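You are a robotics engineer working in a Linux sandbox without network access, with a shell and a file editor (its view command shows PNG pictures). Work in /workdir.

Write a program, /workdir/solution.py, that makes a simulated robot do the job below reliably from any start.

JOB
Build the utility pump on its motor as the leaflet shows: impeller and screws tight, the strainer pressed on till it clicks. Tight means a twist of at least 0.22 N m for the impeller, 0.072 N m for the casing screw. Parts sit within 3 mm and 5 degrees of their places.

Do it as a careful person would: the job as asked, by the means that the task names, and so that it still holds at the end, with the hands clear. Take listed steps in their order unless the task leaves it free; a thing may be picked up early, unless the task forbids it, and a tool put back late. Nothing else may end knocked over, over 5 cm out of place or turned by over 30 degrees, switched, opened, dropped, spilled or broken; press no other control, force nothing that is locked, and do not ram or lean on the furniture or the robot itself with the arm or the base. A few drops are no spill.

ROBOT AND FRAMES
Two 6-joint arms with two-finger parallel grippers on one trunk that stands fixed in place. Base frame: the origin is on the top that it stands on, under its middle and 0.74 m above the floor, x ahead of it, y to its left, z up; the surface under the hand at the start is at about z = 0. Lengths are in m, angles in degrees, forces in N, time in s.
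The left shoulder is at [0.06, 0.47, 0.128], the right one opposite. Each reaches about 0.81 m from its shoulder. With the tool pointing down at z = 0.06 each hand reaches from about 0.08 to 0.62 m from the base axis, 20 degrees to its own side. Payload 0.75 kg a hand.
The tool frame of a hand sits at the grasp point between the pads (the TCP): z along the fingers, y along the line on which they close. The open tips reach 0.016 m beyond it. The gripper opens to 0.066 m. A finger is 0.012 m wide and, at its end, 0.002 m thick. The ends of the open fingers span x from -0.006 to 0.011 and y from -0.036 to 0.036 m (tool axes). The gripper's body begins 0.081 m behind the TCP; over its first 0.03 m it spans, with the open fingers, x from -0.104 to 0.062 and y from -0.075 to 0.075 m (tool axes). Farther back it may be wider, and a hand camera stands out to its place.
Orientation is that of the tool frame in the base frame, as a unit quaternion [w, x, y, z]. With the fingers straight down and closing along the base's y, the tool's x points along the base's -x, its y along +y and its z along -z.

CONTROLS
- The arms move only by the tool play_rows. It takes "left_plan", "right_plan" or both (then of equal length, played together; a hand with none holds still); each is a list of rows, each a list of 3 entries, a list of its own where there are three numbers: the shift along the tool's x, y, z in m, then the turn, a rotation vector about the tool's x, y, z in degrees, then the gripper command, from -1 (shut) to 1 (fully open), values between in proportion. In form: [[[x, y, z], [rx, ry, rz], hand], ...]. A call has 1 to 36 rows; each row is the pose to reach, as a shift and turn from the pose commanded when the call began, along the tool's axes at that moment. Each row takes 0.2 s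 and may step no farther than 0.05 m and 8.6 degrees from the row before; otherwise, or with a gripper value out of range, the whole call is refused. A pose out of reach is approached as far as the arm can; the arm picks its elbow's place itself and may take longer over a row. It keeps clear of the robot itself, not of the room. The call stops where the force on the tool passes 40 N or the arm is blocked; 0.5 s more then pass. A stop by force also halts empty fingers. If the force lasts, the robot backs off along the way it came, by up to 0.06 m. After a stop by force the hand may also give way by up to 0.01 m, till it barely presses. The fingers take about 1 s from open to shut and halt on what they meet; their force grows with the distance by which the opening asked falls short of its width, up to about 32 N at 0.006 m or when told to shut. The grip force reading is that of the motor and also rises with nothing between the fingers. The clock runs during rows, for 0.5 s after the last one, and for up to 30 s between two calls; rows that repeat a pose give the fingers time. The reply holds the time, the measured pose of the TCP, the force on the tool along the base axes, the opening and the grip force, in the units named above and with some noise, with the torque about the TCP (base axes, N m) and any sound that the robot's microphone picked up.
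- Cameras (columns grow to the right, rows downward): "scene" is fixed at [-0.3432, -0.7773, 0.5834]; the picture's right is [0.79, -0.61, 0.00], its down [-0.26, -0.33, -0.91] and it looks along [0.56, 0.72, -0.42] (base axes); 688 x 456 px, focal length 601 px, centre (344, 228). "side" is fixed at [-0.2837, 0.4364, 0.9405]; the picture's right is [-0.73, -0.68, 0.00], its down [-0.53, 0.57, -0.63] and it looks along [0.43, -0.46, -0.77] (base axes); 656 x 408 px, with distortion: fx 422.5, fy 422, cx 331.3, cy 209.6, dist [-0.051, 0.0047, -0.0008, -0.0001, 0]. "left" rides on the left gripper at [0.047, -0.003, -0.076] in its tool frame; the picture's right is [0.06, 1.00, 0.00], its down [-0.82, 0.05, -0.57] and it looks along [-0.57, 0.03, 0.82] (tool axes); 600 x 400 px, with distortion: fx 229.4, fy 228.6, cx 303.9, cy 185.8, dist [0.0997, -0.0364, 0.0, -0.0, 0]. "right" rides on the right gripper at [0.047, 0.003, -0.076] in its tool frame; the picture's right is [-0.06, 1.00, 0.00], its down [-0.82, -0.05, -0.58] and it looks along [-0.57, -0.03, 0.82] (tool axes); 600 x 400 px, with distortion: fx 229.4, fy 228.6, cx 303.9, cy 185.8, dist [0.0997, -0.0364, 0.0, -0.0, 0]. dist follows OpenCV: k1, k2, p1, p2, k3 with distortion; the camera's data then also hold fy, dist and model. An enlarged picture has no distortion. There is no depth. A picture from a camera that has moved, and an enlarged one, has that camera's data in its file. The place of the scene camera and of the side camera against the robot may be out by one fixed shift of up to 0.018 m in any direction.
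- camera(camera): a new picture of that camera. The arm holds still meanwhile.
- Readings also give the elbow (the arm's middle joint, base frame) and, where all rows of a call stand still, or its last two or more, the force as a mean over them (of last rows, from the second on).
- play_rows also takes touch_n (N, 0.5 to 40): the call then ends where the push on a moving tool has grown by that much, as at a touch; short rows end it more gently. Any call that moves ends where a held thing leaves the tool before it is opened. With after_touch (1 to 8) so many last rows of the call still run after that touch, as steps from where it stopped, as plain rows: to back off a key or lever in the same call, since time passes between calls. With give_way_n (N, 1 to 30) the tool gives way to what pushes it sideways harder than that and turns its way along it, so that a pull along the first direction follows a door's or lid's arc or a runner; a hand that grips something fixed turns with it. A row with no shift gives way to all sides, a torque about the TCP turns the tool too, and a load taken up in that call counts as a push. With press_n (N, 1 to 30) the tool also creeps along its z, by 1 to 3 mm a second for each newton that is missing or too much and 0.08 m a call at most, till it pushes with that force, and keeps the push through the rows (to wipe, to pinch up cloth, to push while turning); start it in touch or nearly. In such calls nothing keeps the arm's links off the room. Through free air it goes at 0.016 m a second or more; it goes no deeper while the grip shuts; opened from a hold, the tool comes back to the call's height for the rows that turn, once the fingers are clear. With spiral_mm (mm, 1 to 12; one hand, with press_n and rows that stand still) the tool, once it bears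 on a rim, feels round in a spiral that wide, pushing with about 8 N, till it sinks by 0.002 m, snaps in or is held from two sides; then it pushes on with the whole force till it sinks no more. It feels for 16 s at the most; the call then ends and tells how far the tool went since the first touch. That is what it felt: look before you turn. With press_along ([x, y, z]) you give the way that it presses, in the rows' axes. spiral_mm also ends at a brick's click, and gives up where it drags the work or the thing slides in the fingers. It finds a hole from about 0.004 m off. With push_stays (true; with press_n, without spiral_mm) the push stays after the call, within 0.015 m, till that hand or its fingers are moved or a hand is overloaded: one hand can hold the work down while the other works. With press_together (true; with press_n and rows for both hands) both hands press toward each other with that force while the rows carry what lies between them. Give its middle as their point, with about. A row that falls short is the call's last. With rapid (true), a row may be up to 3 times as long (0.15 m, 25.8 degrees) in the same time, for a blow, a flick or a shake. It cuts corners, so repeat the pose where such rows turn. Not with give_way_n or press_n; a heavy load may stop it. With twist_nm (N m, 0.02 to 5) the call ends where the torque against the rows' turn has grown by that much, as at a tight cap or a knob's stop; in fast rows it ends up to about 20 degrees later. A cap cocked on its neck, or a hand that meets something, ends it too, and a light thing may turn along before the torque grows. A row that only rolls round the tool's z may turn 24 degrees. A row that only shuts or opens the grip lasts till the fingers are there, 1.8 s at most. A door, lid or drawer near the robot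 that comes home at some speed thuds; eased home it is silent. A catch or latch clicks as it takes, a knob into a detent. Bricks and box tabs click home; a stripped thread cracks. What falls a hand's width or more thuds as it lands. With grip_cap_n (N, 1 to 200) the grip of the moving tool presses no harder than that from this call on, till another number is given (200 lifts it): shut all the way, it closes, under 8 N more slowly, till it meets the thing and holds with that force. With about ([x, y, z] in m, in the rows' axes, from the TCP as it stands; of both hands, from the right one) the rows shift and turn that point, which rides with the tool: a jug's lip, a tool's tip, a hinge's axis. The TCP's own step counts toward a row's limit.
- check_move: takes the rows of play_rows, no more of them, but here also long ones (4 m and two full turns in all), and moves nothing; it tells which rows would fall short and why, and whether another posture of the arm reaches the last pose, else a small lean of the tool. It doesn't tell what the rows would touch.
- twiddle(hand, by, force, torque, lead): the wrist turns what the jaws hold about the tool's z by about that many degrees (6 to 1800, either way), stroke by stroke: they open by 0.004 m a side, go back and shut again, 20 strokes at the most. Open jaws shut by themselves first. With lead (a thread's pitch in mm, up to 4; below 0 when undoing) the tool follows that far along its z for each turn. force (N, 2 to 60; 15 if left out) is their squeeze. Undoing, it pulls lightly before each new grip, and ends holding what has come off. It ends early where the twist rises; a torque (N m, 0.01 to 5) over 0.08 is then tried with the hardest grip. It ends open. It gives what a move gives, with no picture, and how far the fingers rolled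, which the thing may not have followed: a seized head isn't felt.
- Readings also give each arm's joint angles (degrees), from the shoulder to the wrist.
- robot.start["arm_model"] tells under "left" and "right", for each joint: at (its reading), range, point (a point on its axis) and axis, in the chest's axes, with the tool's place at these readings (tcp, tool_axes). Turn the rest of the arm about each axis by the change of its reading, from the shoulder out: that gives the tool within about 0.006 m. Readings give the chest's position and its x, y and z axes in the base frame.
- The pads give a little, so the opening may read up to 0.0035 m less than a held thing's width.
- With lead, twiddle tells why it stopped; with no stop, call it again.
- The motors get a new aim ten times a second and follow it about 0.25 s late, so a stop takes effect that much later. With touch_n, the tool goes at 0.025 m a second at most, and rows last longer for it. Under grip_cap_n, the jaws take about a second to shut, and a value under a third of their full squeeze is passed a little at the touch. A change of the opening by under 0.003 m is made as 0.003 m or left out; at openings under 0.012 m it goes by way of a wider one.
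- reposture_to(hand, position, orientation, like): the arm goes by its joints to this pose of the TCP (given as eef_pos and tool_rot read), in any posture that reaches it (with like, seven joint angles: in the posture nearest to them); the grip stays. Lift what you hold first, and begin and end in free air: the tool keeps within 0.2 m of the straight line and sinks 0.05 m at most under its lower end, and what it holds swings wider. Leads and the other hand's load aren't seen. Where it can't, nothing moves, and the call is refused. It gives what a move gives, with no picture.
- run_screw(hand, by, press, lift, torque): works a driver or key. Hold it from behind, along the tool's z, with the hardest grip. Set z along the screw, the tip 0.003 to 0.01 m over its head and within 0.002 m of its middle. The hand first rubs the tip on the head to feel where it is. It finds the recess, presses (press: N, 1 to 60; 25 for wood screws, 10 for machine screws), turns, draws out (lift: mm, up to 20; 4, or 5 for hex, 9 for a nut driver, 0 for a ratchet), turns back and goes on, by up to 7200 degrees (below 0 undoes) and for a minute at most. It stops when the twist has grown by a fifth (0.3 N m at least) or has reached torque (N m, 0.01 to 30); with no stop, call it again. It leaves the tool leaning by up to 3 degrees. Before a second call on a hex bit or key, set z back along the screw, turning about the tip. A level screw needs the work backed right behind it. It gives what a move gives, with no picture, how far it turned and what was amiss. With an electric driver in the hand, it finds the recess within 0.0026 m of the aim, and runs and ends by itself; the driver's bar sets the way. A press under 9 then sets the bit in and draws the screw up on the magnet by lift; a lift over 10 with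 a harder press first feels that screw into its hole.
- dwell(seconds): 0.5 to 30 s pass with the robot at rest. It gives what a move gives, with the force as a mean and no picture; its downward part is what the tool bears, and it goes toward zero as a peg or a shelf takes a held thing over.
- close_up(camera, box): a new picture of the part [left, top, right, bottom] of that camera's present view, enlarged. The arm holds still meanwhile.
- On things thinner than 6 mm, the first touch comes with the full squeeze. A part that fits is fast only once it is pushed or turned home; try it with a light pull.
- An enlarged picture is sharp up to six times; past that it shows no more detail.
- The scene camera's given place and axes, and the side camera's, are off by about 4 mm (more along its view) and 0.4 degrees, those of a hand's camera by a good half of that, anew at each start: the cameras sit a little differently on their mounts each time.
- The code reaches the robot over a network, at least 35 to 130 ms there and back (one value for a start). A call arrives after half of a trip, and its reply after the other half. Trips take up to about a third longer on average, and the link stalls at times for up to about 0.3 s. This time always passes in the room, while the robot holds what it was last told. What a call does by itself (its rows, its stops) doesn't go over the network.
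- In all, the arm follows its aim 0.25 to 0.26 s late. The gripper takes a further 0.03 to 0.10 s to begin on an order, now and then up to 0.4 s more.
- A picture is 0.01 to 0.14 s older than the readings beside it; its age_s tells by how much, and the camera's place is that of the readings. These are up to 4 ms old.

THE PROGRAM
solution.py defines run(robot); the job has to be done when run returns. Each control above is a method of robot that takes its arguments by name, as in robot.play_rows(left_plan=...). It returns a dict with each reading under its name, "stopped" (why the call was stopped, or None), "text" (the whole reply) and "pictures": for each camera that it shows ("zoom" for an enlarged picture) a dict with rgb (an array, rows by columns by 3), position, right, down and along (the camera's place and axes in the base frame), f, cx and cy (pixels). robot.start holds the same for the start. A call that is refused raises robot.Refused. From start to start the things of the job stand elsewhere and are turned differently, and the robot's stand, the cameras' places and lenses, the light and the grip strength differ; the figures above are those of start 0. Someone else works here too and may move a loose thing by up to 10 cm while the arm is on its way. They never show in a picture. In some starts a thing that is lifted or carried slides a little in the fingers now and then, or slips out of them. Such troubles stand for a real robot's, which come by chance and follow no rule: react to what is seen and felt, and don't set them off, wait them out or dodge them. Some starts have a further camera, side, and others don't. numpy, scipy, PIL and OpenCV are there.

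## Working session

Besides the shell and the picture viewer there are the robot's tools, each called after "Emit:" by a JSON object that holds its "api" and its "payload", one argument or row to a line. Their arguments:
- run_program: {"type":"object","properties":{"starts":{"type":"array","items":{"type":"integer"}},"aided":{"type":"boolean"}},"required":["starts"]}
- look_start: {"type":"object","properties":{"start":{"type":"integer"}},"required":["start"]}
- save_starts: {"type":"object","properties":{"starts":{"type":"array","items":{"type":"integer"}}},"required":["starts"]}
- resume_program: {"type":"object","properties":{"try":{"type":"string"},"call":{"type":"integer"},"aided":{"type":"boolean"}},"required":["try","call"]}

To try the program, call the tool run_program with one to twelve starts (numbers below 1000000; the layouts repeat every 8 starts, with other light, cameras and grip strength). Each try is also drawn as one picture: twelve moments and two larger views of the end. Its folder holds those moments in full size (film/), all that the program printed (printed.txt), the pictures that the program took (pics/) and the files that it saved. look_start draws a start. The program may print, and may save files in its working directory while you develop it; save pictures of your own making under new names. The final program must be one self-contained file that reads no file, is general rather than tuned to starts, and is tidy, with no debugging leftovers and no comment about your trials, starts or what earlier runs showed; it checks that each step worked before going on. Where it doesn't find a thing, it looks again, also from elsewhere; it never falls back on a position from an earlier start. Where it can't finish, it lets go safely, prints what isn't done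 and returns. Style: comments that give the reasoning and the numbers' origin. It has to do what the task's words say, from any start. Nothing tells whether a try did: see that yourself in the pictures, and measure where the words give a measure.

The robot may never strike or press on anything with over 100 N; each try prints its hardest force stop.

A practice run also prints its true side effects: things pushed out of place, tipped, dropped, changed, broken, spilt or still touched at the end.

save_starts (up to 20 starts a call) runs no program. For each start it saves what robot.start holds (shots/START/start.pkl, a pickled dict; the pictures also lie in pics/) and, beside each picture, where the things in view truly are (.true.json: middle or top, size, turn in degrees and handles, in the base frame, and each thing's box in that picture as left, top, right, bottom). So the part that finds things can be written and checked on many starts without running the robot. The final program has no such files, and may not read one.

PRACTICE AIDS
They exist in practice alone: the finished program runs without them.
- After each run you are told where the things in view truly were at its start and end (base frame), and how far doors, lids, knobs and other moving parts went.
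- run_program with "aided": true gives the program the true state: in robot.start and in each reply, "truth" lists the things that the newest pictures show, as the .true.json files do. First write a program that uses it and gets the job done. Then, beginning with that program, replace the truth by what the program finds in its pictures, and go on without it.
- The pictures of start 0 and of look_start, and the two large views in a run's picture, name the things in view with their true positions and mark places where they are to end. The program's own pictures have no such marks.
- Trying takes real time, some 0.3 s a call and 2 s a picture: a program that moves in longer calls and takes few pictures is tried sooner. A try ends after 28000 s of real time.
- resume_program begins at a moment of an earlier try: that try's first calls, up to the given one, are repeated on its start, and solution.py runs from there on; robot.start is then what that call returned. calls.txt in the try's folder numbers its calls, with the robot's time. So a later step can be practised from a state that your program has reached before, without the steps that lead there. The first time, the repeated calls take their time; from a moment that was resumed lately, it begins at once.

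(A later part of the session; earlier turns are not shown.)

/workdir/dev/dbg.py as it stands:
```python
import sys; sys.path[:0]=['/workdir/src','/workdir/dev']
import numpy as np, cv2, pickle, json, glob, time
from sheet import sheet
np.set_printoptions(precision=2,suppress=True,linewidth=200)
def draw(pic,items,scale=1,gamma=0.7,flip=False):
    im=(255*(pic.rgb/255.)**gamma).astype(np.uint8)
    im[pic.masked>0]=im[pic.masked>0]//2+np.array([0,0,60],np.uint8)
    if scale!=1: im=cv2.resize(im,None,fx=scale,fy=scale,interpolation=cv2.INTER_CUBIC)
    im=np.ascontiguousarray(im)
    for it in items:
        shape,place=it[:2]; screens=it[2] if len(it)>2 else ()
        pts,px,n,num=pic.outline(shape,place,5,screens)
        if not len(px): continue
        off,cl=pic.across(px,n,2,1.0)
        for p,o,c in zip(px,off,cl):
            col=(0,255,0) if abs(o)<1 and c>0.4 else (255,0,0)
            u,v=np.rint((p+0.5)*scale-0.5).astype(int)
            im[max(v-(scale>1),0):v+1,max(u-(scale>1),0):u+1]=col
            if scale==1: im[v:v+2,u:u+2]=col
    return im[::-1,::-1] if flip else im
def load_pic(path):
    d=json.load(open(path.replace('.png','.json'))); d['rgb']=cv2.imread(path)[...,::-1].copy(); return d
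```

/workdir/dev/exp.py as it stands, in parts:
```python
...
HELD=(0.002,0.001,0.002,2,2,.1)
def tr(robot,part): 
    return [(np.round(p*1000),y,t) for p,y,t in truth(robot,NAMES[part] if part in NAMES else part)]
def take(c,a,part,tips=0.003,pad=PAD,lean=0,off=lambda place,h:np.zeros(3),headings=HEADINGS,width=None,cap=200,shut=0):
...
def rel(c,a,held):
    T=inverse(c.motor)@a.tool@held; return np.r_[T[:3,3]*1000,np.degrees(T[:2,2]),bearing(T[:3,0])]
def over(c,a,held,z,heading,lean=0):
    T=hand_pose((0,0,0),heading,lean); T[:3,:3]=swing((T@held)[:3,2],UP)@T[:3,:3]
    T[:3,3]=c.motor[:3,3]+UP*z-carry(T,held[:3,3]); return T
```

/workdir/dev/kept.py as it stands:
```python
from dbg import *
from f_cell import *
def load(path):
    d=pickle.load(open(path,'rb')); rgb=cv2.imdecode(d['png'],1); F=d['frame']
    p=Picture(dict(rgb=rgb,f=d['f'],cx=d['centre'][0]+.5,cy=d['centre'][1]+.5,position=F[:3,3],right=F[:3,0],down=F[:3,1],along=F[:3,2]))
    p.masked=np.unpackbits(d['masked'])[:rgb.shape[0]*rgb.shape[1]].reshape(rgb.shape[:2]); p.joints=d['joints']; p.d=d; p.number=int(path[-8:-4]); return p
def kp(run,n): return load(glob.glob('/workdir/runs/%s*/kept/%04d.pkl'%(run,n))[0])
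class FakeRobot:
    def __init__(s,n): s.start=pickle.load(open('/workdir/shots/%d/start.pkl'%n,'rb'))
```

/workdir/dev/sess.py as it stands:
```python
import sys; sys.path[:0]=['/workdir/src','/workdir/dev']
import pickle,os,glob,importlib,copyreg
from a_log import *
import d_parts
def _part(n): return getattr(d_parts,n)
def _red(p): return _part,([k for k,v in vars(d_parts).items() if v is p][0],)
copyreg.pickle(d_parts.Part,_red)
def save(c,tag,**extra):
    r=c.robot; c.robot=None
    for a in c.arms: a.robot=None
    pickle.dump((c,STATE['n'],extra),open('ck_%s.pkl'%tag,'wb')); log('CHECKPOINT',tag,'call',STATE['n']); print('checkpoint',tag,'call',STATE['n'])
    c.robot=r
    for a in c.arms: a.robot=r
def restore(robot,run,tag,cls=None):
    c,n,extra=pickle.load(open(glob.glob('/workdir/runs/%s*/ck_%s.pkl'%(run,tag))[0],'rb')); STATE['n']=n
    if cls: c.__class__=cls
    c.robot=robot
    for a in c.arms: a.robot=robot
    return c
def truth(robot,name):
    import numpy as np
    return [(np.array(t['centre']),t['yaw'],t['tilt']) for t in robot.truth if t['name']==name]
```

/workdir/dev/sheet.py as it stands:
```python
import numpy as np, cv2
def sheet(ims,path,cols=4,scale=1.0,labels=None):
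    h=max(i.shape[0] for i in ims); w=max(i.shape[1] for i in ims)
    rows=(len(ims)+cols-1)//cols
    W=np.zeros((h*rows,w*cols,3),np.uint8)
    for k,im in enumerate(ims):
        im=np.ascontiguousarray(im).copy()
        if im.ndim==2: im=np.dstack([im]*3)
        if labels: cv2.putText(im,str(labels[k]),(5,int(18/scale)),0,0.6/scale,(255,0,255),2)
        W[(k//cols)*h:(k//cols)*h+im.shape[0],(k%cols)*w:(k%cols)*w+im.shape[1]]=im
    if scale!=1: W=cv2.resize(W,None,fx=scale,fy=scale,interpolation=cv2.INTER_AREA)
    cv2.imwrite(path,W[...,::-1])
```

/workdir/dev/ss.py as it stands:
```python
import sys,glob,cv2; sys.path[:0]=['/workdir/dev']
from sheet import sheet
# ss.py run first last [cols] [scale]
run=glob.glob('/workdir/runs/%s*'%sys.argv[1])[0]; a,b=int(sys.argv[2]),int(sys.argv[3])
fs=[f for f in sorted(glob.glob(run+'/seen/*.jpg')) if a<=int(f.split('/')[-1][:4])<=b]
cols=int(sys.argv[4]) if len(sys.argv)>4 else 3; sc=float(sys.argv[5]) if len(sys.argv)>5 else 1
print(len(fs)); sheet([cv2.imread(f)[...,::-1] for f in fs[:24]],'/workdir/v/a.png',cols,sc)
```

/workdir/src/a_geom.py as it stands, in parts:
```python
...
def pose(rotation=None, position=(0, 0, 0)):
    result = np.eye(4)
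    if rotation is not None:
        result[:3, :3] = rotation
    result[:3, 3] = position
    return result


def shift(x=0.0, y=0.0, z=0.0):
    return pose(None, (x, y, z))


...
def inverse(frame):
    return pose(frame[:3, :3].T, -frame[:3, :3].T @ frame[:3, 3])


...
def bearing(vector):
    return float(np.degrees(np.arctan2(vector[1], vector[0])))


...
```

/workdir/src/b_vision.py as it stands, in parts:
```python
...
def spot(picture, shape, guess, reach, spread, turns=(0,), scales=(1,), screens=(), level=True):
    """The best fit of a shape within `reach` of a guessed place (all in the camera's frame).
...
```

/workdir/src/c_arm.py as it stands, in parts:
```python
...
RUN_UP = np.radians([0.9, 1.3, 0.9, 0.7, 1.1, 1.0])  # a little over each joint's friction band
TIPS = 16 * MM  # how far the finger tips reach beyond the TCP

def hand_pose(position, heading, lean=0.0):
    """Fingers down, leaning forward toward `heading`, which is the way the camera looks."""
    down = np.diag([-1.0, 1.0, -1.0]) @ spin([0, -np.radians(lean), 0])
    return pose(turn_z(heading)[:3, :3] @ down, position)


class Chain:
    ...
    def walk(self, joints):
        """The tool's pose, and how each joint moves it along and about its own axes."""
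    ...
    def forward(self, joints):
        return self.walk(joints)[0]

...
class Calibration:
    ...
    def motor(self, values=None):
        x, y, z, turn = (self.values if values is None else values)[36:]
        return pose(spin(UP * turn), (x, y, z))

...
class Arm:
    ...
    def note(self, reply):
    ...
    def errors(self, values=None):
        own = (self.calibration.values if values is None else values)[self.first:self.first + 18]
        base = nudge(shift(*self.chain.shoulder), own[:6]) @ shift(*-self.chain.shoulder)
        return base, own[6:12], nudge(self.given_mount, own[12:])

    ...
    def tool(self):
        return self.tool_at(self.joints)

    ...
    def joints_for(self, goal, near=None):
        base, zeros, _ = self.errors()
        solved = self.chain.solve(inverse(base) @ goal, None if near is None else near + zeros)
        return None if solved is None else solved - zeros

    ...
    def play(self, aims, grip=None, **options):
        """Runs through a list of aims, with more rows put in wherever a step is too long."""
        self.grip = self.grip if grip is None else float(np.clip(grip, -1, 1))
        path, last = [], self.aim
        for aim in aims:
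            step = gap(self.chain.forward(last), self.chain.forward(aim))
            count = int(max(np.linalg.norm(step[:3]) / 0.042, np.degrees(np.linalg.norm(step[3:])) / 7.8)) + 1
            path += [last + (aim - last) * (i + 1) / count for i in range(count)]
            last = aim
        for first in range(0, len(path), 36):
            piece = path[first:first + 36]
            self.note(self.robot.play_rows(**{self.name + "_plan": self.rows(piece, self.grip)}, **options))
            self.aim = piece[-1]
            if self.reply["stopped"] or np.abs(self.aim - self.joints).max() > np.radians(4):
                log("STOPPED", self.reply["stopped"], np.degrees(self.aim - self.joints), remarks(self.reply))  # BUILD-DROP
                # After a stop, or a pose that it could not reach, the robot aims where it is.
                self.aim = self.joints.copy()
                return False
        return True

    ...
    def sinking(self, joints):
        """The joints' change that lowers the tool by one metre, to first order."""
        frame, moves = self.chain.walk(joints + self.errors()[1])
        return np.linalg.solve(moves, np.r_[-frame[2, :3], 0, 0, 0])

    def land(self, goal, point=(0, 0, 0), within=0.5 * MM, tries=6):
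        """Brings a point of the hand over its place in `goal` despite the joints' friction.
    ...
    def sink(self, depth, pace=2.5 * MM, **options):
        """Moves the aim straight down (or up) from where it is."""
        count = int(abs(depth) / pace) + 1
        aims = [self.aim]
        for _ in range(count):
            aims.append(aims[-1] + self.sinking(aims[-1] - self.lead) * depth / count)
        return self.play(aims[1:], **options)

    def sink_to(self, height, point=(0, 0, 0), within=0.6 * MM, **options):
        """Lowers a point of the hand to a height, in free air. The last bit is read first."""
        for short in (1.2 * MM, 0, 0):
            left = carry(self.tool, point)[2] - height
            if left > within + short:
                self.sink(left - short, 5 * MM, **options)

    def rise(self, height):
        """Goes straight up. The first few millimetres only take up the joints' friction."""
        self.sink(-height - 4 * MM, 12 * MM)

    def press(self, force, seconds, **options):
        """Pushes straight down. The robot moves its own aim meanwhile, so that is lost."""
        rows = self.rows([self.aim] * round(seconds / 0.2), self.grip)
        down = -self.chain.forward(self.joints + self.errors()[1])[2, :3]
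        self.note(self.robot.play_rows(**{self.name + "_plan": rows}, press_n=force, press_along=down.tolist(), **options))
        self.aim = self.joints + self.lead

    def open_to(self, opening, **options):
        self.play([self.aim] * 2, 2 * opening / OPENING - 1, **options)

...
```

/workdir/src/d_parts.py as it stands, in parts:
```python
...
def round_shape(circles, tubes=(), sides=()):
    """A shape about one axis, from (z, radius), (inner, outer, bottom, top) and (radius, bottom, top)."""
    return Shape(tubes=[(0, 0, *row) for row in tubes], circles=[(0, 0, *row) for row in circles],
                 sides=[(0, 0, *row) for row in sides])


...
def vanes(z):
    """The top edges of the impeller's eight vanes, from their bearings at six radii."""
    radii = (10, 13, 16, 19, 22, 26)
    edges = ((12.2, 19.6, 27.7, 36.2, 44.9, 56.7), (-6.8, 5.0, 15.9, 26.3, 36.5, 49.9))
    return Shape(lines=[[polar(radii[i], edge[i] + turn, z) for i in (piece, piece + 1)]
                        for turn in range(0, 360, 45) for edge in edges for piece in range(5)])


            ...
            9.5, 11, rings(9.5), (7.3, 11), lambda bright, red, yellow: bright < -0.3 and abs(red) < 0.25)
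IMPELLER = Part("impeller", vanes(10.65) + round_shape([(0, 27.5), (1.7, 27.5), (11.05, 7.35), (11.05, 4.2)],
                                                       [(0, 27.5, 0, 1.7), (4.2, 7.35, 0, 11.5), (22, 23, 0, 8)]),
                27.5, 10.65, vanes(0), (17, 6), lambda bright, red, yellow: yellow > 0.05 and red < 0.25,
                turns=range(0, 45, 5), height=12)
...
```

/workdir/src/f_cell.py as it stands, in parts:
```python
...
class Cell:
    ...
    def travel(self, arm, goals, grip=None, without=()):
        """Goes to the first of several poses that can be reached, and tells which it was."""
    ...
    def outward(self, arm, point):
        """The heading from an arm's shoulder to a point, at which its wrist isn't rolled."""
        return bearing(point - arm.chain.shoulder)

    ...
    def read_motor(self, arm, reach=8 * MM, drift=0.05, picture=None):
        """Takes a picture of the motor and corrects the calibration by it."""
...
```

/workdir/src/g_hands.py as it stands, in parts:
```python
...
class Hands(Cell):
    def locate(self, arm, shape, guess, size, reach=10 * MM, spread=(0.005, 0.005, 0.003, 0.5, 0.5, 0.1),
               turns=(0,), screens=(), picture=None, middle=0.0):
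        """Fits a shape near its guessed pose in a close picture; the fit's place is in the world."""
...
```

```bash
cd /workdir
python3 - <<'E'
s=open('src/c_arm.py').read()
old=s[s.index("    def press(self"):s.index("    def open_to(self")]
new='''    def strain(self, joints, force):
        """How far the aim has to lead the joints for the finger tips to push down so hard."""
        frame, moves = self.chain.walk(joints + self.errors()[1])
        down = -frame[2, :3] * force
        return GIVE * (moves.T @ np.r_[down, np.cross((0, 0, TIPS), down)])

    def push(self, depth, force, seconds=1.0):
        """Pushes down with a force, and follows by up to `depth` if the work gives way."""
        steps = self.sinking(self.joints) * depth
        goal = self.rest + steps + self.strain(self.joints, force)
        count = round(seconds / 0.2)
        return self.play([self.aim + (goal - self.aim) * min(1, (i + 1) / count) for i in range(count + 2)])

    def anchor(self):
        """Sets the robot's aim to a known one, after it has moved that by itself. In free air."""
        self.aim = self.joints.copy()
        place = self.chain.forward(self.aim)
        x, y, z, w = Rotation.from_matrix(place[:3, :3]).as_quat()
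        self.note(self.robot.reposture_to(hand=self.name, position=place[:3, 3].tolist(), orientation=[w, x, y, z],
                                          like=list(self.reply[self.name + "_joint angles"])))
        self.lead = np.zeros(6)

'''
s=s.replace(old,new)
s=s.replace('''TIPS = 16 * MM''','''GIVE = np.radians([0.75, 0.185, 0.185, 1.5, 1.5, 1.5])  # per N m, from pushing on the motor
TIPS = 16 * MM''')
s=s.replace('''if self.reply["stopped"] or np.abs(self.aim - self.joints).max() > np.radians(4):''','''if self.reply["stopped"] or np.abs(self.aim - self.joints).max() > np.radians(8):''')
open('src/c_arm.py','w').write(s)
E
cat > solution.py <<'E'
import sys; sys.path[:0]=['/workdir/src','/workdir/dev']
from exp import *
def run(robot):
    robot=Spy(robot); c=restore(robot,'015','cal'); L,R=c.arms; a=L
    for part,foot in ((SEAT,0),(SEAL,0.010)):
        held=take(c,a,part,0.005)
        out=c.outward(a,c.motor[:3,3])
        c.travel(a,[over(c,a,held,0.05,out)]); c.read_motor(a)
        a.land(over(c,a,held,SHAFT_TOP+0.004,out),held[:3,3],0.0006); c.read_motor(a)
        seen=c.locate(a,part.shape,a.tool@held,0.035,0.004,HELD); log('part over motor',(inverse(c.motor)@seen.place)[:3,3]*1000)
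        axis=over(c,a,held,foot,out)
        def lean_on(force,ahead,seconds):
            z=max(rel(c,a,held)[2]*MM-ahead,foot); q=a.joints_for(shift(z=z-foot)@axis); goal=q+a.lead+a.strain(q,force); n=round(seconds/0.2)
            a.play([a.aim+(goal-a.aim)*min(1,(i+1)/n) for i in range(n+2)]); log('push',force,rel(c,a,held),a.force,a.torque)
        force=0; last=99
        for i in range(20):
            lean_on(force,0.006,0.6); z=rel(c,a,held)[2]
            if last-z<2.5:
                if z<foot*1000+1 and force>=10 or force>=30: break
                force+=5
            last=z
        c.locate(a,part.shape,a.tool@held,0.05,0.004,HELD)
        lean_on(-3,0,0.6)
        a.open_to(2*part.radius+0.012); del c.loads[a.name]; log('opened',rel(c,a,held),a.force); a.rise(0.04); c.read_motor(a)
        seen=c.locate(a,part.shape,c.motor@shift(z=foot),0.05); log('placed',(inverse(c.motor)@seen.place)[:3,3]*1000,tr(robot,part))
        c.built.append((part.shape,shift(z=foot)))
    save(c,'seals')
    part=IMPELLER
    held=take(c,a,part,0.0015,np.zeros(3))
    c.travel(a,[over(c,a,held,0.06,out)]); c.read_motor(a)
    a.land(over(c,a,held,SHAFT_TOP+0.004,out),held[:3,3],0.0006); c.read_motor(a)
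    seen=c.locate(a,part.shape,a.tool@held,0.07,0.004,HELD); log('part over motor',(inverse(c.motor)@seen.place)[:3,3]*1000)
    F0=a.force[2]
    for i in range(16):
        a.sink(0.002); log('sink',rel(c,a,held),a.force)
        if a.force[2]-F0>6: break
    c.locate(a,part.shape,a.tool@held,0.07,0.004,HELD)
    save(c,'imp')
E
```

```text
(no output)
```

Emit:
{"api": "resume_program", "payload": {
  "try": "015_start15",
  "call": 54,
  "aided": true
}}

```text
start 15: the program ran to its end; ended at 170 s after 102 calls; force stops 0; side effects: up impeller is still touched; picture: runs/019_start15/film.png
truly, at the start (base frame, m): seal seat middle [0.036, 0.229, 0.005], turned -107.0 degrees; shaft seal middle [-0.038, 0.166, 0.006], turned -94.0 degrees; casing gasket middle [0.231, 0.377, 0.016], turned -128.0 degrees; volute casing middle [0.281, -0.207, 0.025], turned -89.0 degrees; impeller middle [0.257, 0.225, 0.006], turned -76.0 degrees; casing screw middle [0.017, -0.115, 0.029], turned -76.0 degrees; casing screw middle [0.037, -0.193, 0.029], turned -76.0 degrees; inlet strainer middle [0.228, -0.396, 0.012], turned -61.0 degrees; leaflet middle [0.476, 0.14, 0.133], turned -79.0 degrees; gasket rest middle [0.231, 0.377, 0.007], turned -128.0 degrees; stubby screwdriver middle [0.05, -0.284, 0.054], turned 83.0 degrees; driver holder middle [0.052, -0.287, 0.018], turned -87.0 degrees
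truly, at the end (base frame, m): seal seat middle [0.176, 0.03, 0.105], turned -74.0 degrees; shaft seal middle [0.176, 0.03, 0.116], turned -62.0 degrees; casing gasket middle [0.231, 0.377, 0.016], turned -128.0 degrees; volute casing middle [0.281, -0.207, 0.025], turned -89.0 degrees; impeller middle [0.176, 0.03, 0.132], turned -105.0 degrees; casing screw middle [0.017, -0.115, 0.029], turned -76.0 degrees; casing screw middle [0.027, -0.154, 0.029], turned -76.0 degrees; casing screw middle [0.037, -0.193, 0.029], turned -76.0 degrees; inlet strainer middle [0.228, -0.396, 0.012], turned -61.0 degrees; stubby screwdriver middle [0.05, -0.284, 0.054], turned 83.0 degrees; screw holder middle [0.027, -0.154, 0.012], turned -76.0 degrees; driver holder middle [0.052, -0.287, 0.018], turned -87.0 degrees; leaflet middle [0.476, 0.14, 0.133], turned -79.0 degrees; gasket rest middle [0.231, 0.377, 0.007], turned -128.0 degrees
checkpoint seals call 129
checkpoint imp call 156
```

```bash
cd /workdir; grep -v calibration runs/019_start15/log.txt | cut -c1-200 | tail -n +5; python3 dev/ss.py 019 129 160 4 0.6
```

```text
[62 58s]   land [ 5.39 -2.42  1.27] 1.02 [0. 0. 0. 0. 0. 0.]
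[63 60s]   land [-0.16  0.2   0.27] 0.35 [ 0.47  0.17  0.08  1.18  0.19 -0.42]
[64 60s]   locate 0.63 553 [ 0.05 -0.1  -0.12] [-0.07 -0.24 -0.  ]
[64 60s] [  9.7  165.58   0.03]
[66 62s] at grasp [ 0.04 -0.48 -0.12] [-0.5 -2.1  4.3]
[67 64s] shut 0.0211 32.6 [ 0.63 -0.5   1.16] [ 0.46 -1.39  3.68]
[69 65s]   locate 0.55 449 [-0.94 -0.22 -0.44] [1.82 0.72 0.01]
[69 65s] held [ 1.54  0.12 20.3 ] [-0.03  0.01 -1.  ]
[73 70s]   land [-3.07 -1.55  2.26] 1.00 [ 0.47  0.17  0.08  1.18  0.19 -0.42]
[74 72s]   land [-0.11  0.72 -3.36] 0.47 [ 0.18  0.04  0.72  0.89 -0.36  0.31]
[75 74s]   land [-1.13  0.07  0.96] 0.33 [ 0.22 -0.06  0.22  0.82  0.04 -0.06]
[76 76s]   land [ 0.13 -0.42  0.11] 0.16 [ 0.21 -0.1   0.4   0.67 -0.22 -0.01]
[78 76s]   locate 0.53 506 [ 0.09  0.05 -0.07] [ 0.09 -1.01  0.  ]
[78 76s] part over motor [-0.36  1.08 31.47]
[79 78s] push 0 [-0.34  0.29 26.64 -0.21  0.11  2.72] [ 1.94 -3.34  3.95] [ 0.19 -0.03 -0.14]
[80 79s] push 0 [ 0.13 -0.74 23.27 -0.24  0.6   2.64] [ 1.55 -1.97  3.78] [ 0.09  0.04 -0.1 ]
[81 81s] push 0 [ 0.1  -0.89 19.67 -0.24  0.6   2.64] [ 1.4  -2.37  4.12] [ 0.12  0.05 -0.11]
[82 82s] push 0 [ 0.21 -1.29 16.57 -0.32  0.52  2.64] [ 1.58 -2.35  4.83] [ 0.1   0.04 -0.07]
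[83 84s] push 0 [ 0.29 -1.09 13.84 -0.33  0.68  2.64] [ 1.58 -3.96  5.07] [ 0.11  0.   -0.07]
[84 86s] push 0 [ 0.31 -1.34 11.43 -0.41  0.75  2.64] [ 1.12 -3.01  4.54] [ 0.12  0.03 -0.05]
[85 87s] push 5 [ 0.54 -1.08  5.17 -0.14  0.36  2.79] [ 1.79 -4.35  5.28] [ 0.1   0.03 -0.05]
[86 89s] push 5 [ 0.72 -1.15 -0.14  0.03  0.37  2.86] [ 1.71 -3.37  7.29] [ 0.19 -0.03 -0.02]
[87 90s] push 5 [ 0.72 -1.15 -0.14  0.03  0.37  2.86] [ 1.98 -3.44  7.36] [ 0.23  0.02 -0.05]
[88 92s] push 10 [ 0.71 -1.32 -0.66  0.02  0.53  3.02] [ 3.55 -9.42 12.31] [ 0.17  0.18 -0.07]
[89 92s]   locate 0.41 355 [-0.61  0.76  0.03] [-0.53 -0.22  0.  ]
[90 94s] push -3 [ 0.75 -1.28 -0.65 -0.06  0.45  3.11] [ 1.35 -1.65 -0.8 ] [-0.26  0.01 -0.1 ]
[91 95s] opened [ 0.26  0.4  -0.69 -0.03 -0.04  3.11] [ 1.02 -1.06 -0.38]
[94 96s]   locate 0.36 453 [ 0.05 -0.61 -2.08] [ 0.78  0.04 -0.  ]
[94 96s] placed [ 0.05 -0.61 -2.08] [(array([176.,  30., 105.]), -74.0, 0)]
[97 100s]   locate 0.60 436 [-7.74 -0.35 -1.57] [-0.2   0.09 -0.  ]
[97 100s] [-45.75 166.19  -1.57]
[98 102s]   land [ 3.26 -0.14 -0.24] 0.71 [ 0.21 -0.1   0.4   0.67 -0.22 -0.01]
[99 104s]   land [-0.23  0.1  -0.48] 0.15 [ 0.35  0.14  0.01  1.54  0.16 -0.55]
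[100 104s]   locate 0.60 575 [0.1  0.32 0.7 ] [ 0.76 -0.21  0.01]
[100 104s] [-45.62 166.5   -0.87]
[102 106s] at grasp [-0.34 -0.4   0.24] [ 1. -2.  4.]
[103 108s] shut 0.0182 32.7 [-0.3  -0.54  1.63] [ 0.24 -1.33  2.68]
[105 109s]   locate 0.63 443 [-0.75 -0.18 -0.05] [ 0.82 -0.2   0.01]
[105 109s] held [ 2.5   0.29 19.37] [-0.01 -0.   -1.  ]
[109 114s]   land [-4.26 -1.46  2.14] 1.13 [ 0.35  0.14  0.01  1.54  0.16 -0.55]
[110 116s]   land [-0.3   0.22 -1.77] 0.29 [ 0.23  0.12  0.44  0.6  -0.24  0.1 ]
[111 118s]   land [ 0.32 -0.07  1.68] 0.31 [ 0.07  0.04  0.22  0.87 -0.06 -0.06]
[112 120s]   land [ 0.06 -0.22  0.41] 0.28 [ 0.24  0.15  0.37  0.59 -0.2   0.21]
[114 120s]   locate 0.65 462 [ 0.07 -0.02 -0.4 ] [ 1.27 -0.38 -0.  ]
[114 120s] part over motor [-0.7   1.03 31.69]
[115 122s] push 0 [-0.49 -0.36 26.3   0.09  0.   27.12] [ 1.02 -1.78  3.96] [ 0.15  0.07 -0.04]
[116 124s] push 0 [ 0.17 -1.19 25.14 -0.09  0.31 27.12] [ 2.26 -6.69 12.54] [ 0.25  0.09 -0.02]
[117 125s] push 5 [ 0.4  -1.33 24.87 -0.2   0.71 27.12] [ 1.73 -2.87 14.98] [ 0.25  0.06 -0.07]
[118 127s] push 10 [ 0.66 -1.33 24.66 -0.37  0.7  27.22] [ 1.57 -3.35 17.74] [ 0.23  0.1  -0.05]
[119 128s] push 15 [ 0.88 -1.2  20.4  -0.27  0.46 27.29] [ 1.41 -1.71 15.97] [ 0.07  0.1  -0.11]
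[120 130s] push 15 [ 0.77 -1.12 18.79 -0.27  0.46 27.29] [ 3.05 -6.18 21.9 ] [ 0.21  0.1  -0.07]
[121 132s] push 20 [ 0.83 -1.2  12.04 -0.08  0.15 27.37] [ 2.63 -7.06 19.26] [ 0.23 -0.04 -0.02]
[122 133s] push 20 [ 1.   -1.53  9.03 -0.08  0.15 27.37] [ 2.58 -7.06 19.63] [ 0.27  0.   -0.01]
[123 135s] push 20 [ 1.   -1.53  9.03 -0.08  0.15 27.37] [ 2.63 -6.71 19.62] [ 0.3   0.01 -0.05]
[124 135s]   locate 0.54 316 [-0.28  1.56 -0.5 ] [ 1.14 -0.43 -0.  ]
[125 136s] push -3 [ 0.9  -1.53  9.03 -0.08  0.15 27.44] [ 1.73 -2.45  1.02] [-0.16  0.05 -0.1 ]
[126 138s] opened [ 0.14 -0.78  8.47  0.09  0.   27.43] [ 2.16 -5.92  2.08]
[129 139s]   locate 0.45 422 [ 0.02 -0.93 -2.74] [ 0.32 -0.12 -0.  ]
[129 139s] placed [ 0.02 -0.93  7.26] [(array([176.,  30., 116.]), -62.0, 1)]
[129 139s] CHECKPOINT seals call 129
[132 143s]   locate 0.72 956 [-7.38  2.95  2.92] [0.05 0.13 7.52]
[132 143s] [249.13 226.08   2.92]
[133 145s]   land [-0.76 -0.69  1.09] 0.41 [ 0.24  0.15  0.37  0.59 -0.2   0.21]
[134 147s]   land [0.76 0.42 0.39] 0.22 [ 0.27  0.41  0.3   0.15 -0.14  0.49]
[135 147s]   locate 0.66 1042 [ 0.04  0.26 -0.43] [0.03 0.12 0.03]
[135 147s] [249.07 226.34   2.49]
[137 149s] at grasp [-1.66 -0.13  0.37] [ 2.1 -0.3  4.9]
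[138 150s] shut 0.0545 32.9 [-1.69 -0.4   0.58] [ 0.87 -0.04  5.83]
[140 152s]   locate 0.63 978 [ 0.07 -0.07  0.1 ] [-0.27 -0.04 -0.05]
[140 152s] held [ 0.87  0.38 17.01] [ 0.  0. -1.]
[144 157s]   land [ 0.34 -0.14 -2.92] 0.83 [ 0.27  0.41  0.3   0.15 -0.14  0.49]
[145 159s]   land [ 0.35 -0.23 -2.85] 0.64 [ 0.08 -0.23  0.7   0.65 -0.59  0.19]
[146 161s]   land [ 0.29 -0.25 -2.76] 0.36 [ 0.02 -0.73  0.91  0.85 -0.77  0.49]
[147 162s]   land [-0.14  1.85  1.22] 0.43 [-0.03 -0.68  0.3   1.02  0.05  0.22]
[148 164s]   land [-0.03  1.95  1.22] 0.40 [ 0.08 -0.55  0.34  0.88 -0.48  0.17]
[149 166s]   land [0.03 1.86 1.17] 0.19 [ 0.2  -0.41  0.37  0.73 -1.01  0.39]
[151 166s]   locate 0.36 1127 [ 0.74 -2.26 -3.38] [-2.87 -3.66 -0.06]
[151 166s] part over motor [-0.14  0.78 29.41]
[152 168s] sink [ 0.25  2.09 32.81  0.13  0.23 -3.73] [1.1 0.2 7. ]
[153 168s] sink [ 0.25  2.09 32.81  0.13  0.23 -3.73] [ 0.8 -1.6 10.2]
[154 169s] sink [ 0.29  2.07 32.79  0.04  0.31 -3.73] [ 1.5  0.7 14.1]
[155 170s] sink [ 0.29  2.11 32.77  0.03  0.47 -3.73] [ 1.1  0.3 14.7]
[156 170s]   locate 0.36 1128 [-0.1  -1.01 -3.33] [-2.97 -3.66 -0.01]
[156 170s] CHECKPOINT imp call 156
8
```

View /workdir/v/a.png

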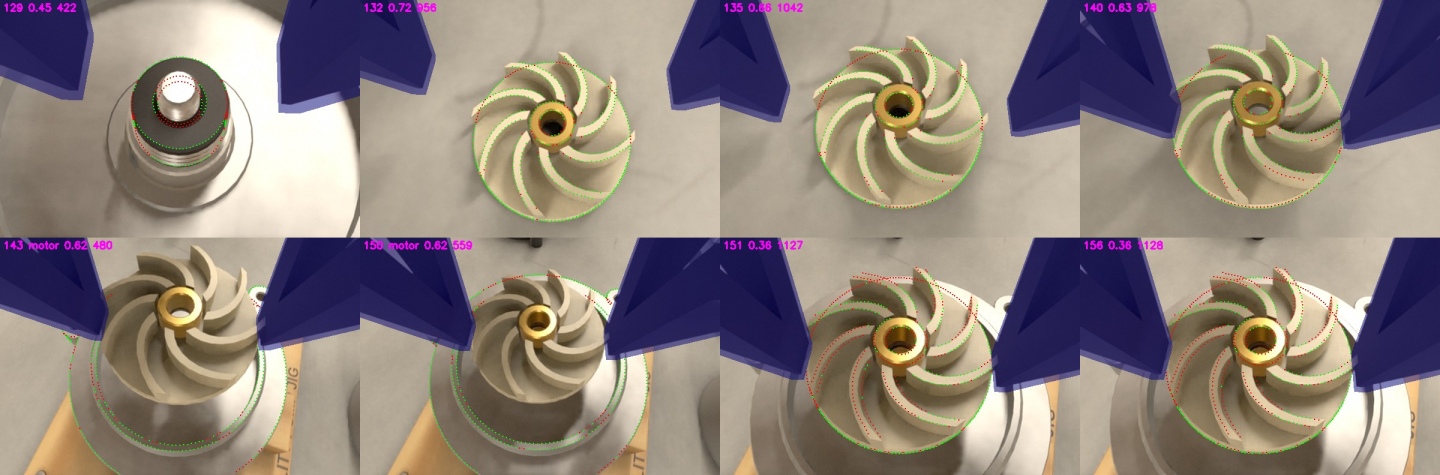

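```bash
cd /workdir/dev; cat > t17.py <<'E'
from kept import *
ims=[]
for n in (140,143,150,151,156):
    p=kp('019',n); M=p.d['mount']
    g=inverse(M)@shift(0.0009,0,0.019)@pose(np.diag([-1.,1,-1]))
    f=spot(p,IMPELLER.shape,g,0.008,(0.006,0.003,0.006,8,8,5),range(0,45,5),(0.96,1,1.04,1.08),level=False)
    h=M@f.place; print(n,'%.2f'%f.score,h[:3,3]*1000,np.degrees(h[:2,2]),bearing(h[:3,0]),p.d['opening']); ims.append(draw(p,[(IMPELLER.shape,f.place)],flip=True))
sheet(ims,'../v/a.png',3,0.8)
E
python3 t17.py
```

```text
140 0.63 [ 0.87  0.38 17.01] [0.02 0.16] 152.7126497910313 0.0545
143 0.60 [ 0.67  0.36 17.37] [-1.22 -0.11] 155.31021579681843 0.0542
150 0.63 [-1.49  0.33 21.42] [ 0.05 -0.15] 156.05288611359794 0.054
151 0.58 [-1.49  0.3  21.45] [-0.05 -0.03] 156.22831284079427 0.054
156 0.57 [-1.44  0.3  21.46] [-0.44 -0.07] 156.2860967240053 0.054
```

View /workdir/v/a.png

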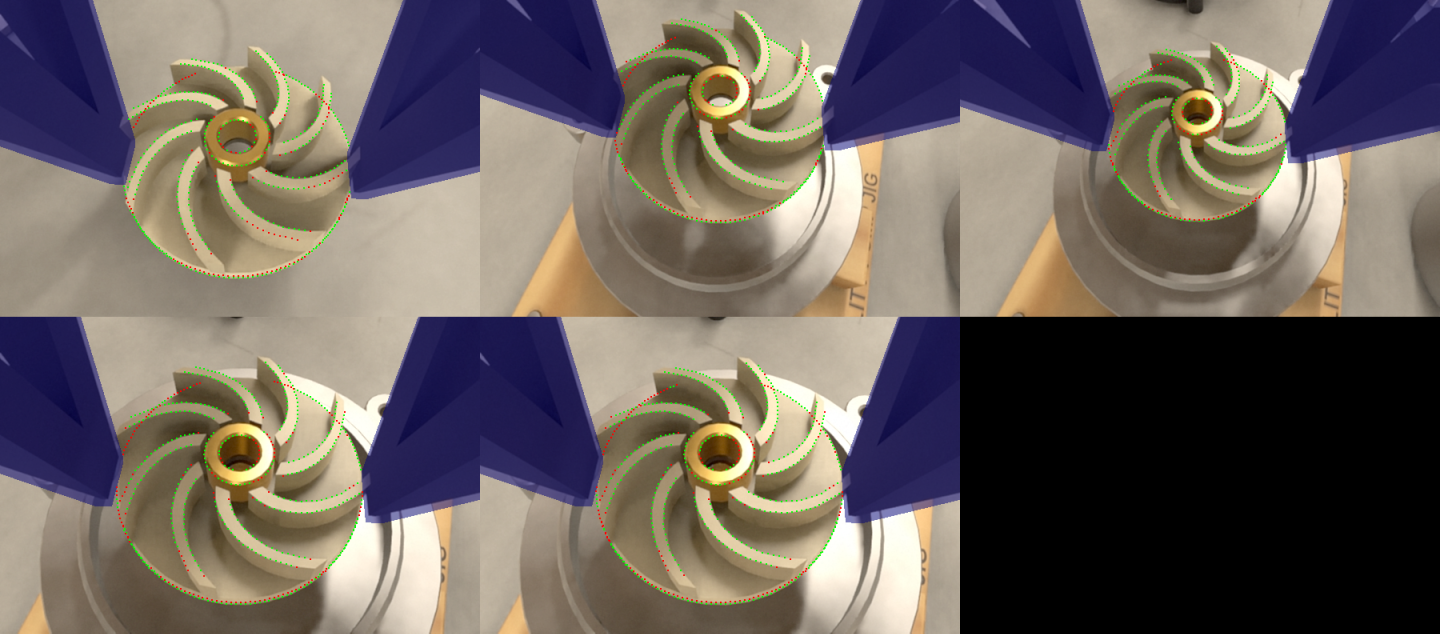

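```bash
cd /workdir; python3 - <<'E'
s=open('src/d_parts.py').read()
s=s.replace('''vanes(10.65) + round_shape([(0, 27.5), (1.7, 27.5), (11.05, 7.35), (11.05, 4.2)],
                                                       [(0, 27.5, 0, 1.7), (4.2, 7.35, 0, 11.5), (22, 23, 0, 8)]),
                27.5, 10.65,''','''vanes(10.85) + round_shape([(0, 28), (1.75, 28), (11.25, 7.5), (11.25, 4.3)],
                                                       [(0, 28, 0, 1.75), (4.3, 7.5, 0, 11.7), (22, 23, 0, 8)]),
                28, 10.85,''')
s=s.replace("radii = (10, 13, 16, 19, 22, 26)","radii = (10.2, 13.25, 16.3, 19.35, 22.4, 26.5)")
open('src/d_parts.py','w').write(s)
E
cat >> dev/exp.py <<'E'
def see_on_motor(c,a,part,z,size=0.08):
    seen=c.locate(a,part.shape,c.motor@shift(z=z),size,0.006,(0.003,0.003,0.005,4,4,4),part.turns)
    T=inverse(c.motor)@seen.place; log('on motor',T[:3,3]*1000,np.degrees(T[:2,2]),'%.1f'%bearing(T[:3,0]),tr(c.robot,part)); return seen
E
cat > solution.py <<'E'
import sys; sys.path[:0]=['/workdir/src','/workdir/dev']
from exp import *
def run(robot):
    robot=Spy(robot); c=restore(robot,'019','imp'); L,R=c.arms; a=L; part=IMPELLER
    a.sink(-0.006); see_on_motor(c,a,part,0.026)
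    for by in (90,360,720,1800):
        a.note(robot.twiddle(hand='left',by=by,force=15,torque=0.3,lead=1.25)); log('twiddle',by,rel(c,a,np.eye(4)),a.force,a.torque,a.opening,a.reply['stopped'])
        see_on_motor(c,a,part,0.024)
    log(a.reply['text'])
E
```

```text
(no output)
```

Emit:
{"api": "resume_program", "payload": {
  "try": "019_start15",
  "call": 156,
  "aided": true
}}

```text
start 15: the program ran to its end; ended at 342 s after 10 calls; force stops 0; side effects: up impeller is still touched; picture: runs/020_start15/film.png
truly, at the start (base frame, m): seal seat middle [0.036, 0.229, 0.005], turned -107.0 degrees; shaft seal middle [-0.038, 0.166, 0.006], turned -94.0 degrees; casing gasket middle [0.231, 0.377, 0.016], turned -128.0 degrees; volute casing middle [0.281, -0.207, 0.025], turned -89.0 degrees; impeller middle [0.257, 0.225, 0.006], turned -76.0 degrees; casing screw middle [0.017, -0.115, 0.029], turned -76.0 degrees; casing screw middle [0.037, -0.193, 0.029], turned -76.0 degrees; inlet strainer middle [0.228, -0.396, 0.012], turned -61.0 degrees; leaflet middle [0.476, 0.14, 0.133], turned -79.0 degrees; gasket rest middle [0.231, 0.377, 0.007], turned -128.0 degrees; stubby screwdriver middle [0.05, -0.284, 0.054], turned 83.0 degrees; driver holder middle [0.052, -0.287, 0.018], turned -87.0 degrees
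truly, at the end (base frame, m): seal seat middle [0.176, 0.03, 0.105], turned -86.0 degrees; shaft seal middle [0.176, 0.03, 0.116], turned -78.0 degrees; casing gasket middle [0.231, 0.377, 0.016], turned -128.0 degrees; volute casing middle [0.281, -0.207, 0.025], turned -89.0 degrees; impeller middle [0.176, 0.03, 0.131], turned 102.0 degrees; casing screw middle [0.017, -0.115, 0.029], turned -76.0 degrees; casing screw middle [0.027, -0.154, 0.029], turned -76.0 degrees; casing screw middle [0.037, -0.193, 0.029], turned -76.0 degrees; inlet strainer middle [0.228, -0.396, 0.012], turned -61.0 degrees; stubby screwdriver middle [0.05, -0.284, 0.054], turned 83.0 degrees; screw holder middle [0.027, -0.154, 0.012], turned -76.0 degrees; driver holder middle [0.052, -0.287, 0.018], turned -87.0 degrees; leaflet middle [0.476, 0.14, 0.133], turned -79.0 degrees; gasket rest middle [0.231, 0.377, 0.007], turned -128.0 degrees
```

```bash
cd /workdir; grep -v calibration runs/020_start15/log.txt | cut -c1-400; python3 dev/ss.py 020 129 170 3 0.8
```

```text
[158 171s]   locate 0.59 1028 [-0.01  0.38  1.87] [-0.25 -0.6  35.18]
[158 171s] on motor [-0.01  0.38 27.87] [-0.64  0.05] 35.2 [(array([176.,  30., 133.]), -108.0, 1)]
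[159 178s] twiddle ['fingers rolled: 90.0', 'strokes: 2']
[159 178s] twiddle 90 [-0.63 -2.03 46.64  0.11 -0.9  14.36] [ 0.94 -2.18  1.96] [0.15 0.09 0.04] 0.0661 None
[160 178s]   locate 0.56 1086 [0.56 0.9  2.55] [ 0.38  0.16 35.49]
[160 178s] on motor [ 0.56  0.9  26.55] [ 0.26 -0.31] 35.5 [(array([176.,  30., 132.]), 163.0, 0)]
[161 233s] twiddle ['fingers rolled: 63.0', 'strokes: 4', 'stopped: the arm has no room for the strokes']
[161 233s] twiddle 360 [  1.69  -4.58  33.82   0.92  -0.63 -67.01] [ 1.2 -0.9  4.2] [0.07 0.11 0.09] 0.0553 the arm has no room for the strokes
[162 233s]   locate 0.61 976 [1.47 0.12 2.38] [ 0.27  0.23 20.65]
[162 233s] on motor [ 1.47  0.12 26.38] [ 0.27 -0.23] 20.7 [(array([176.,  30., 131.]), 103.0, 0)]
[163 288s] twiddle ['fingers rolled: 3.0', 'strokes: 3', 'stopped: the arm has no room for the strokes']
[163 288s] twiddle 720 [  3.05  -7.33  25.87   1.38   0.74 -67.49] [0.3 4.6 0.9] [-0.15  0.1   0.  ] 0.0526 the arm has no room for the strokes
[164 288s]   locate 0.66 895 [1.16 0.33 2.11] [ 0.23  0.19 20.12]
[164 288s] on motor [ 1.16  0.33 26.11] [ 0.23 -0.19] 20.1 [(array([176.,  30., 131.]), 102.0, 0)]
[165 342s] twiddle ['fingers rolled: 3.0', 'strokes: 3', 'stopped: the arm has no room for the strokes']
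[165 342s] twiddle 1800 [  4.1  -10.63  25.05   1.21   1.29 -67.4 ] [-0.4  7.2 -0.7] [-0.13 -0.11  0.06] 0.0517 the arm has no room for the strokes
[166 342s]   locate 0.66 888 [1.24 0.21 2.27] [ 0.2   0.34 19.48]
[166 342s] on motor [ 1.24  0.21 26.27] [ 0.37 -0.14] 19.5 [(array([176.,  30., 131.]), 102.0, 0)]
[166 342s] t: 341.9
left_eef_pos: [0.1745, 0.0137, 0.1222]
left_tool_rot: [-0.008, 0.806, -0.591, 0.018]
left_ft_force: [-0.4, 7.2, -0.7]
left_torque: [-0.13, -0.11, 0.06]
left_grip_width: 0.0517
left_gripper_force: 12.3
left_joint angles: [76.8, 23.1, 0.0, 78.2, -2.2, 77.7, -175.3]
left_elbow: [0.099, 0.3019, 0.3808]
right_eef_pos: [0.2271, -0.3, 0.252]
right_tool_rot: [0.013, -0.376, 0.926, -0.011]
right_ft_force: [-0.1, 0.1, -0.7]
right_torque: [0.0, 0.03, 0.01]
right_grip_width: 0.0661
right_gripper_force: 0.1
right_joint angles: [47.0, -23.2, 0.0, 108.5, -1.8, 93.9, 2.7]
right_elbow: [0.0171, -0.516, 0.427]
chest position: [-0.0, 0.0001, 0.1279]
chest axes: [[1.0, 0.0, 0.0], [0.0, 1.0, 0.0], [0.0, 0.0, 1.0]]
fingers rolled: 3.0
strokes: 3
stopped: the arm has no room for the strokes
5
```

View /workdir/v/a.png

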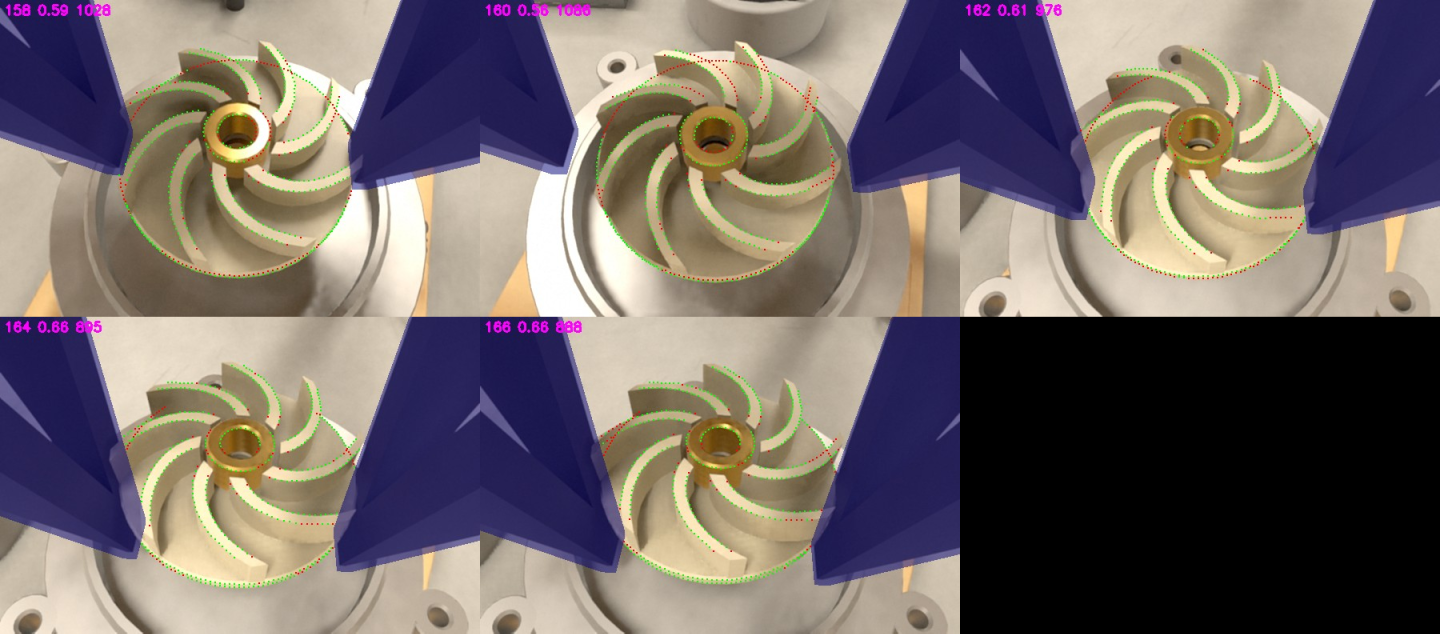

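```bash
cd /workdir
python3 - <<'E'
s=open('src/c_arm.py').read()
s=s.replace('''            count = int(max(np.linalg.norm(step[:3]) / 0.042, np.degrees(np.linalg.norm(step[3:])) / 7.8)) + 1
''','''            most = 23.5 if np.allclose(aim[:5], last[:5]) else 7.8  # a pure roll may be faster
            count = int(max(np.linalg.norm(step[:3]) / 0.042, np.degrees(np.linalg.norm(step[3:])) / most)) + 1
''')
open('src/c_arm.py','w').write(s)
E
cat >> dev/exp.py <<'E'
def roll(a,to,pace=23,grip=None,**kw):
    d=np.radians(to)-a.aim[5]; n=int(abs(np.degrees(d))/pace)+1; e=np.eye(6)[5]
    return a.play([a.aim+e*d*(i+1)/n for i in range(n)],grip,**kw)
def twist(a): return float(-a.torque@a.tool[:3,2])
E
cat > solution.py <<'E'
import sys; sys.path[:0]=['/workdir/src','/workdir/dev']
from exp import *
def run(robot):
    robot=Spy(robot); c=restore(robot,'019','imp'); L,R=c.arms; a=L; part=IMPELLER; I=np.eye(4)
    def st(t): log(t,'j5 %.1f aim %.1f twist %.2f'%(np.degrees(a.joints[5]),np.degrees(a.aim[5]),twist(a)),rel(c,a,I)[:5],a.force,'%.4f'%a.opening,a.reply[a.name+'_gripper_force'])
    a.sink(-0.006); st('begin')
    roll(a,-120,12); st('first')
    a.open_to(0.066); a.rise(0.02); a.anchor(); del c.loads['left']; c.read_motor(a); see_on_motor(c,a,part,0.026)
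    out=c.outward(a,c.motor[:3,3])
    a.land(hand_pose(c.motor[:3,3]+UP*0.055,out+90)); a.sink_to(0.1+0.022+0.016); st('landed')
    for k in range(14):
        a.open_to(0,grip_cap_n=15); st('shut')
        ok=roll(a,-90,12,twist_nm=0.1); st('stroke')
        if not ok: break
        if k%2: see_on_motor(c,a,part,0.024)
        a.open_to(0.066); roll(a,90)
    see_on_motor(c,a,part,0.022)
    save(c,'snug')
    for k in range(30):
        roll(a,np.degrees(a.aim[5])-3); st('step')
    see_on_motor(c,a,part,0.022)
E
```

```text
(no output)
```

Emit:
{"api": "resume_program", "payload": {
  "try": "019_start15",
  "call": 156,
  "aided": true
}}

```text
start 15: the program ran to its end; ended at 306 s after 79 calls; force stops 1, the hardest at 48 N; side effects: up impeller is still touched; picture: runs/021_start15/film.png
truly, at the start (base frame, m): seal seat middle [0.036, 0.229, 0.005], turned -107.0 degrees; shaft seal middle [-0.038, 0.166, 0.006], turned -94.0 degrees; casing gasket middle [0.231, 0.377, 0.016], turned -128.0 degrees; volute casing middle [0.281, -0.207, 0.025], turned -89.0 degrees; impeller middle [0.257, 0.225, 0.006], turned -76.0 degrees; casing screw middle [0.017, -0.115, 0.029], turned -76.0 degrees; casing screw middle [0.037, -0.193, 0.029], turned -76.0 degrees; inlet strainer middle [0.228, -0.396, 0.012], turned -61.0 degrees; leaflet middle [0.476, 0.14, 0.133], turned -79.0 degrees; gasket rest middle [0.231, 0.377, 0.007], turned -128.0 degrees; stubby screwdriver middle [0.05, -0.284, 0.054], turned 83.0 degrees; driver holder middle [0.052, -0.287, 0.018], turned -87.0 degrees
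truly, at the end (base frame, m): seal seat middle [0.176, 0.03, 0.105], turned -86.0 degrees; casing gasket middle [0.231, 0.377, 0.016], turned -128.0 degrees; volute casing middle [0.281, -0.207, 0.025], turned -89.0 degrees; impeller middle [0.176, 0.03, 0.127], turned 150.0 degrees; casing screw middle [0.017, -0.115, 0.029], turned -76.0 degrees; casing screw middle [0.027, -0.154, 0.029], turned -76.0 degrees; casing screw middle [0.037, -0.193, 0.029], turned -76.0 degrees; inlet strainer middle [0.228, -0.396, 0.012], turned -61.0 degrees; stubby screwdriver middle [0.05, -0.284, 0.054], turned 83.0 degrees; screw holder middle [0.027, -0.154, 0.012], turned -76.0 degrees; driver holder middle [0.052, -0.287, 0.018], turned -87.0 degrees; leaflet middle [0.476, 0.14, 0.133], turned -79.0 degrees; gasket rest middle [0.231, 0.377, 0.007], turned -128.0 degrees
checkpoint snug call 204
```

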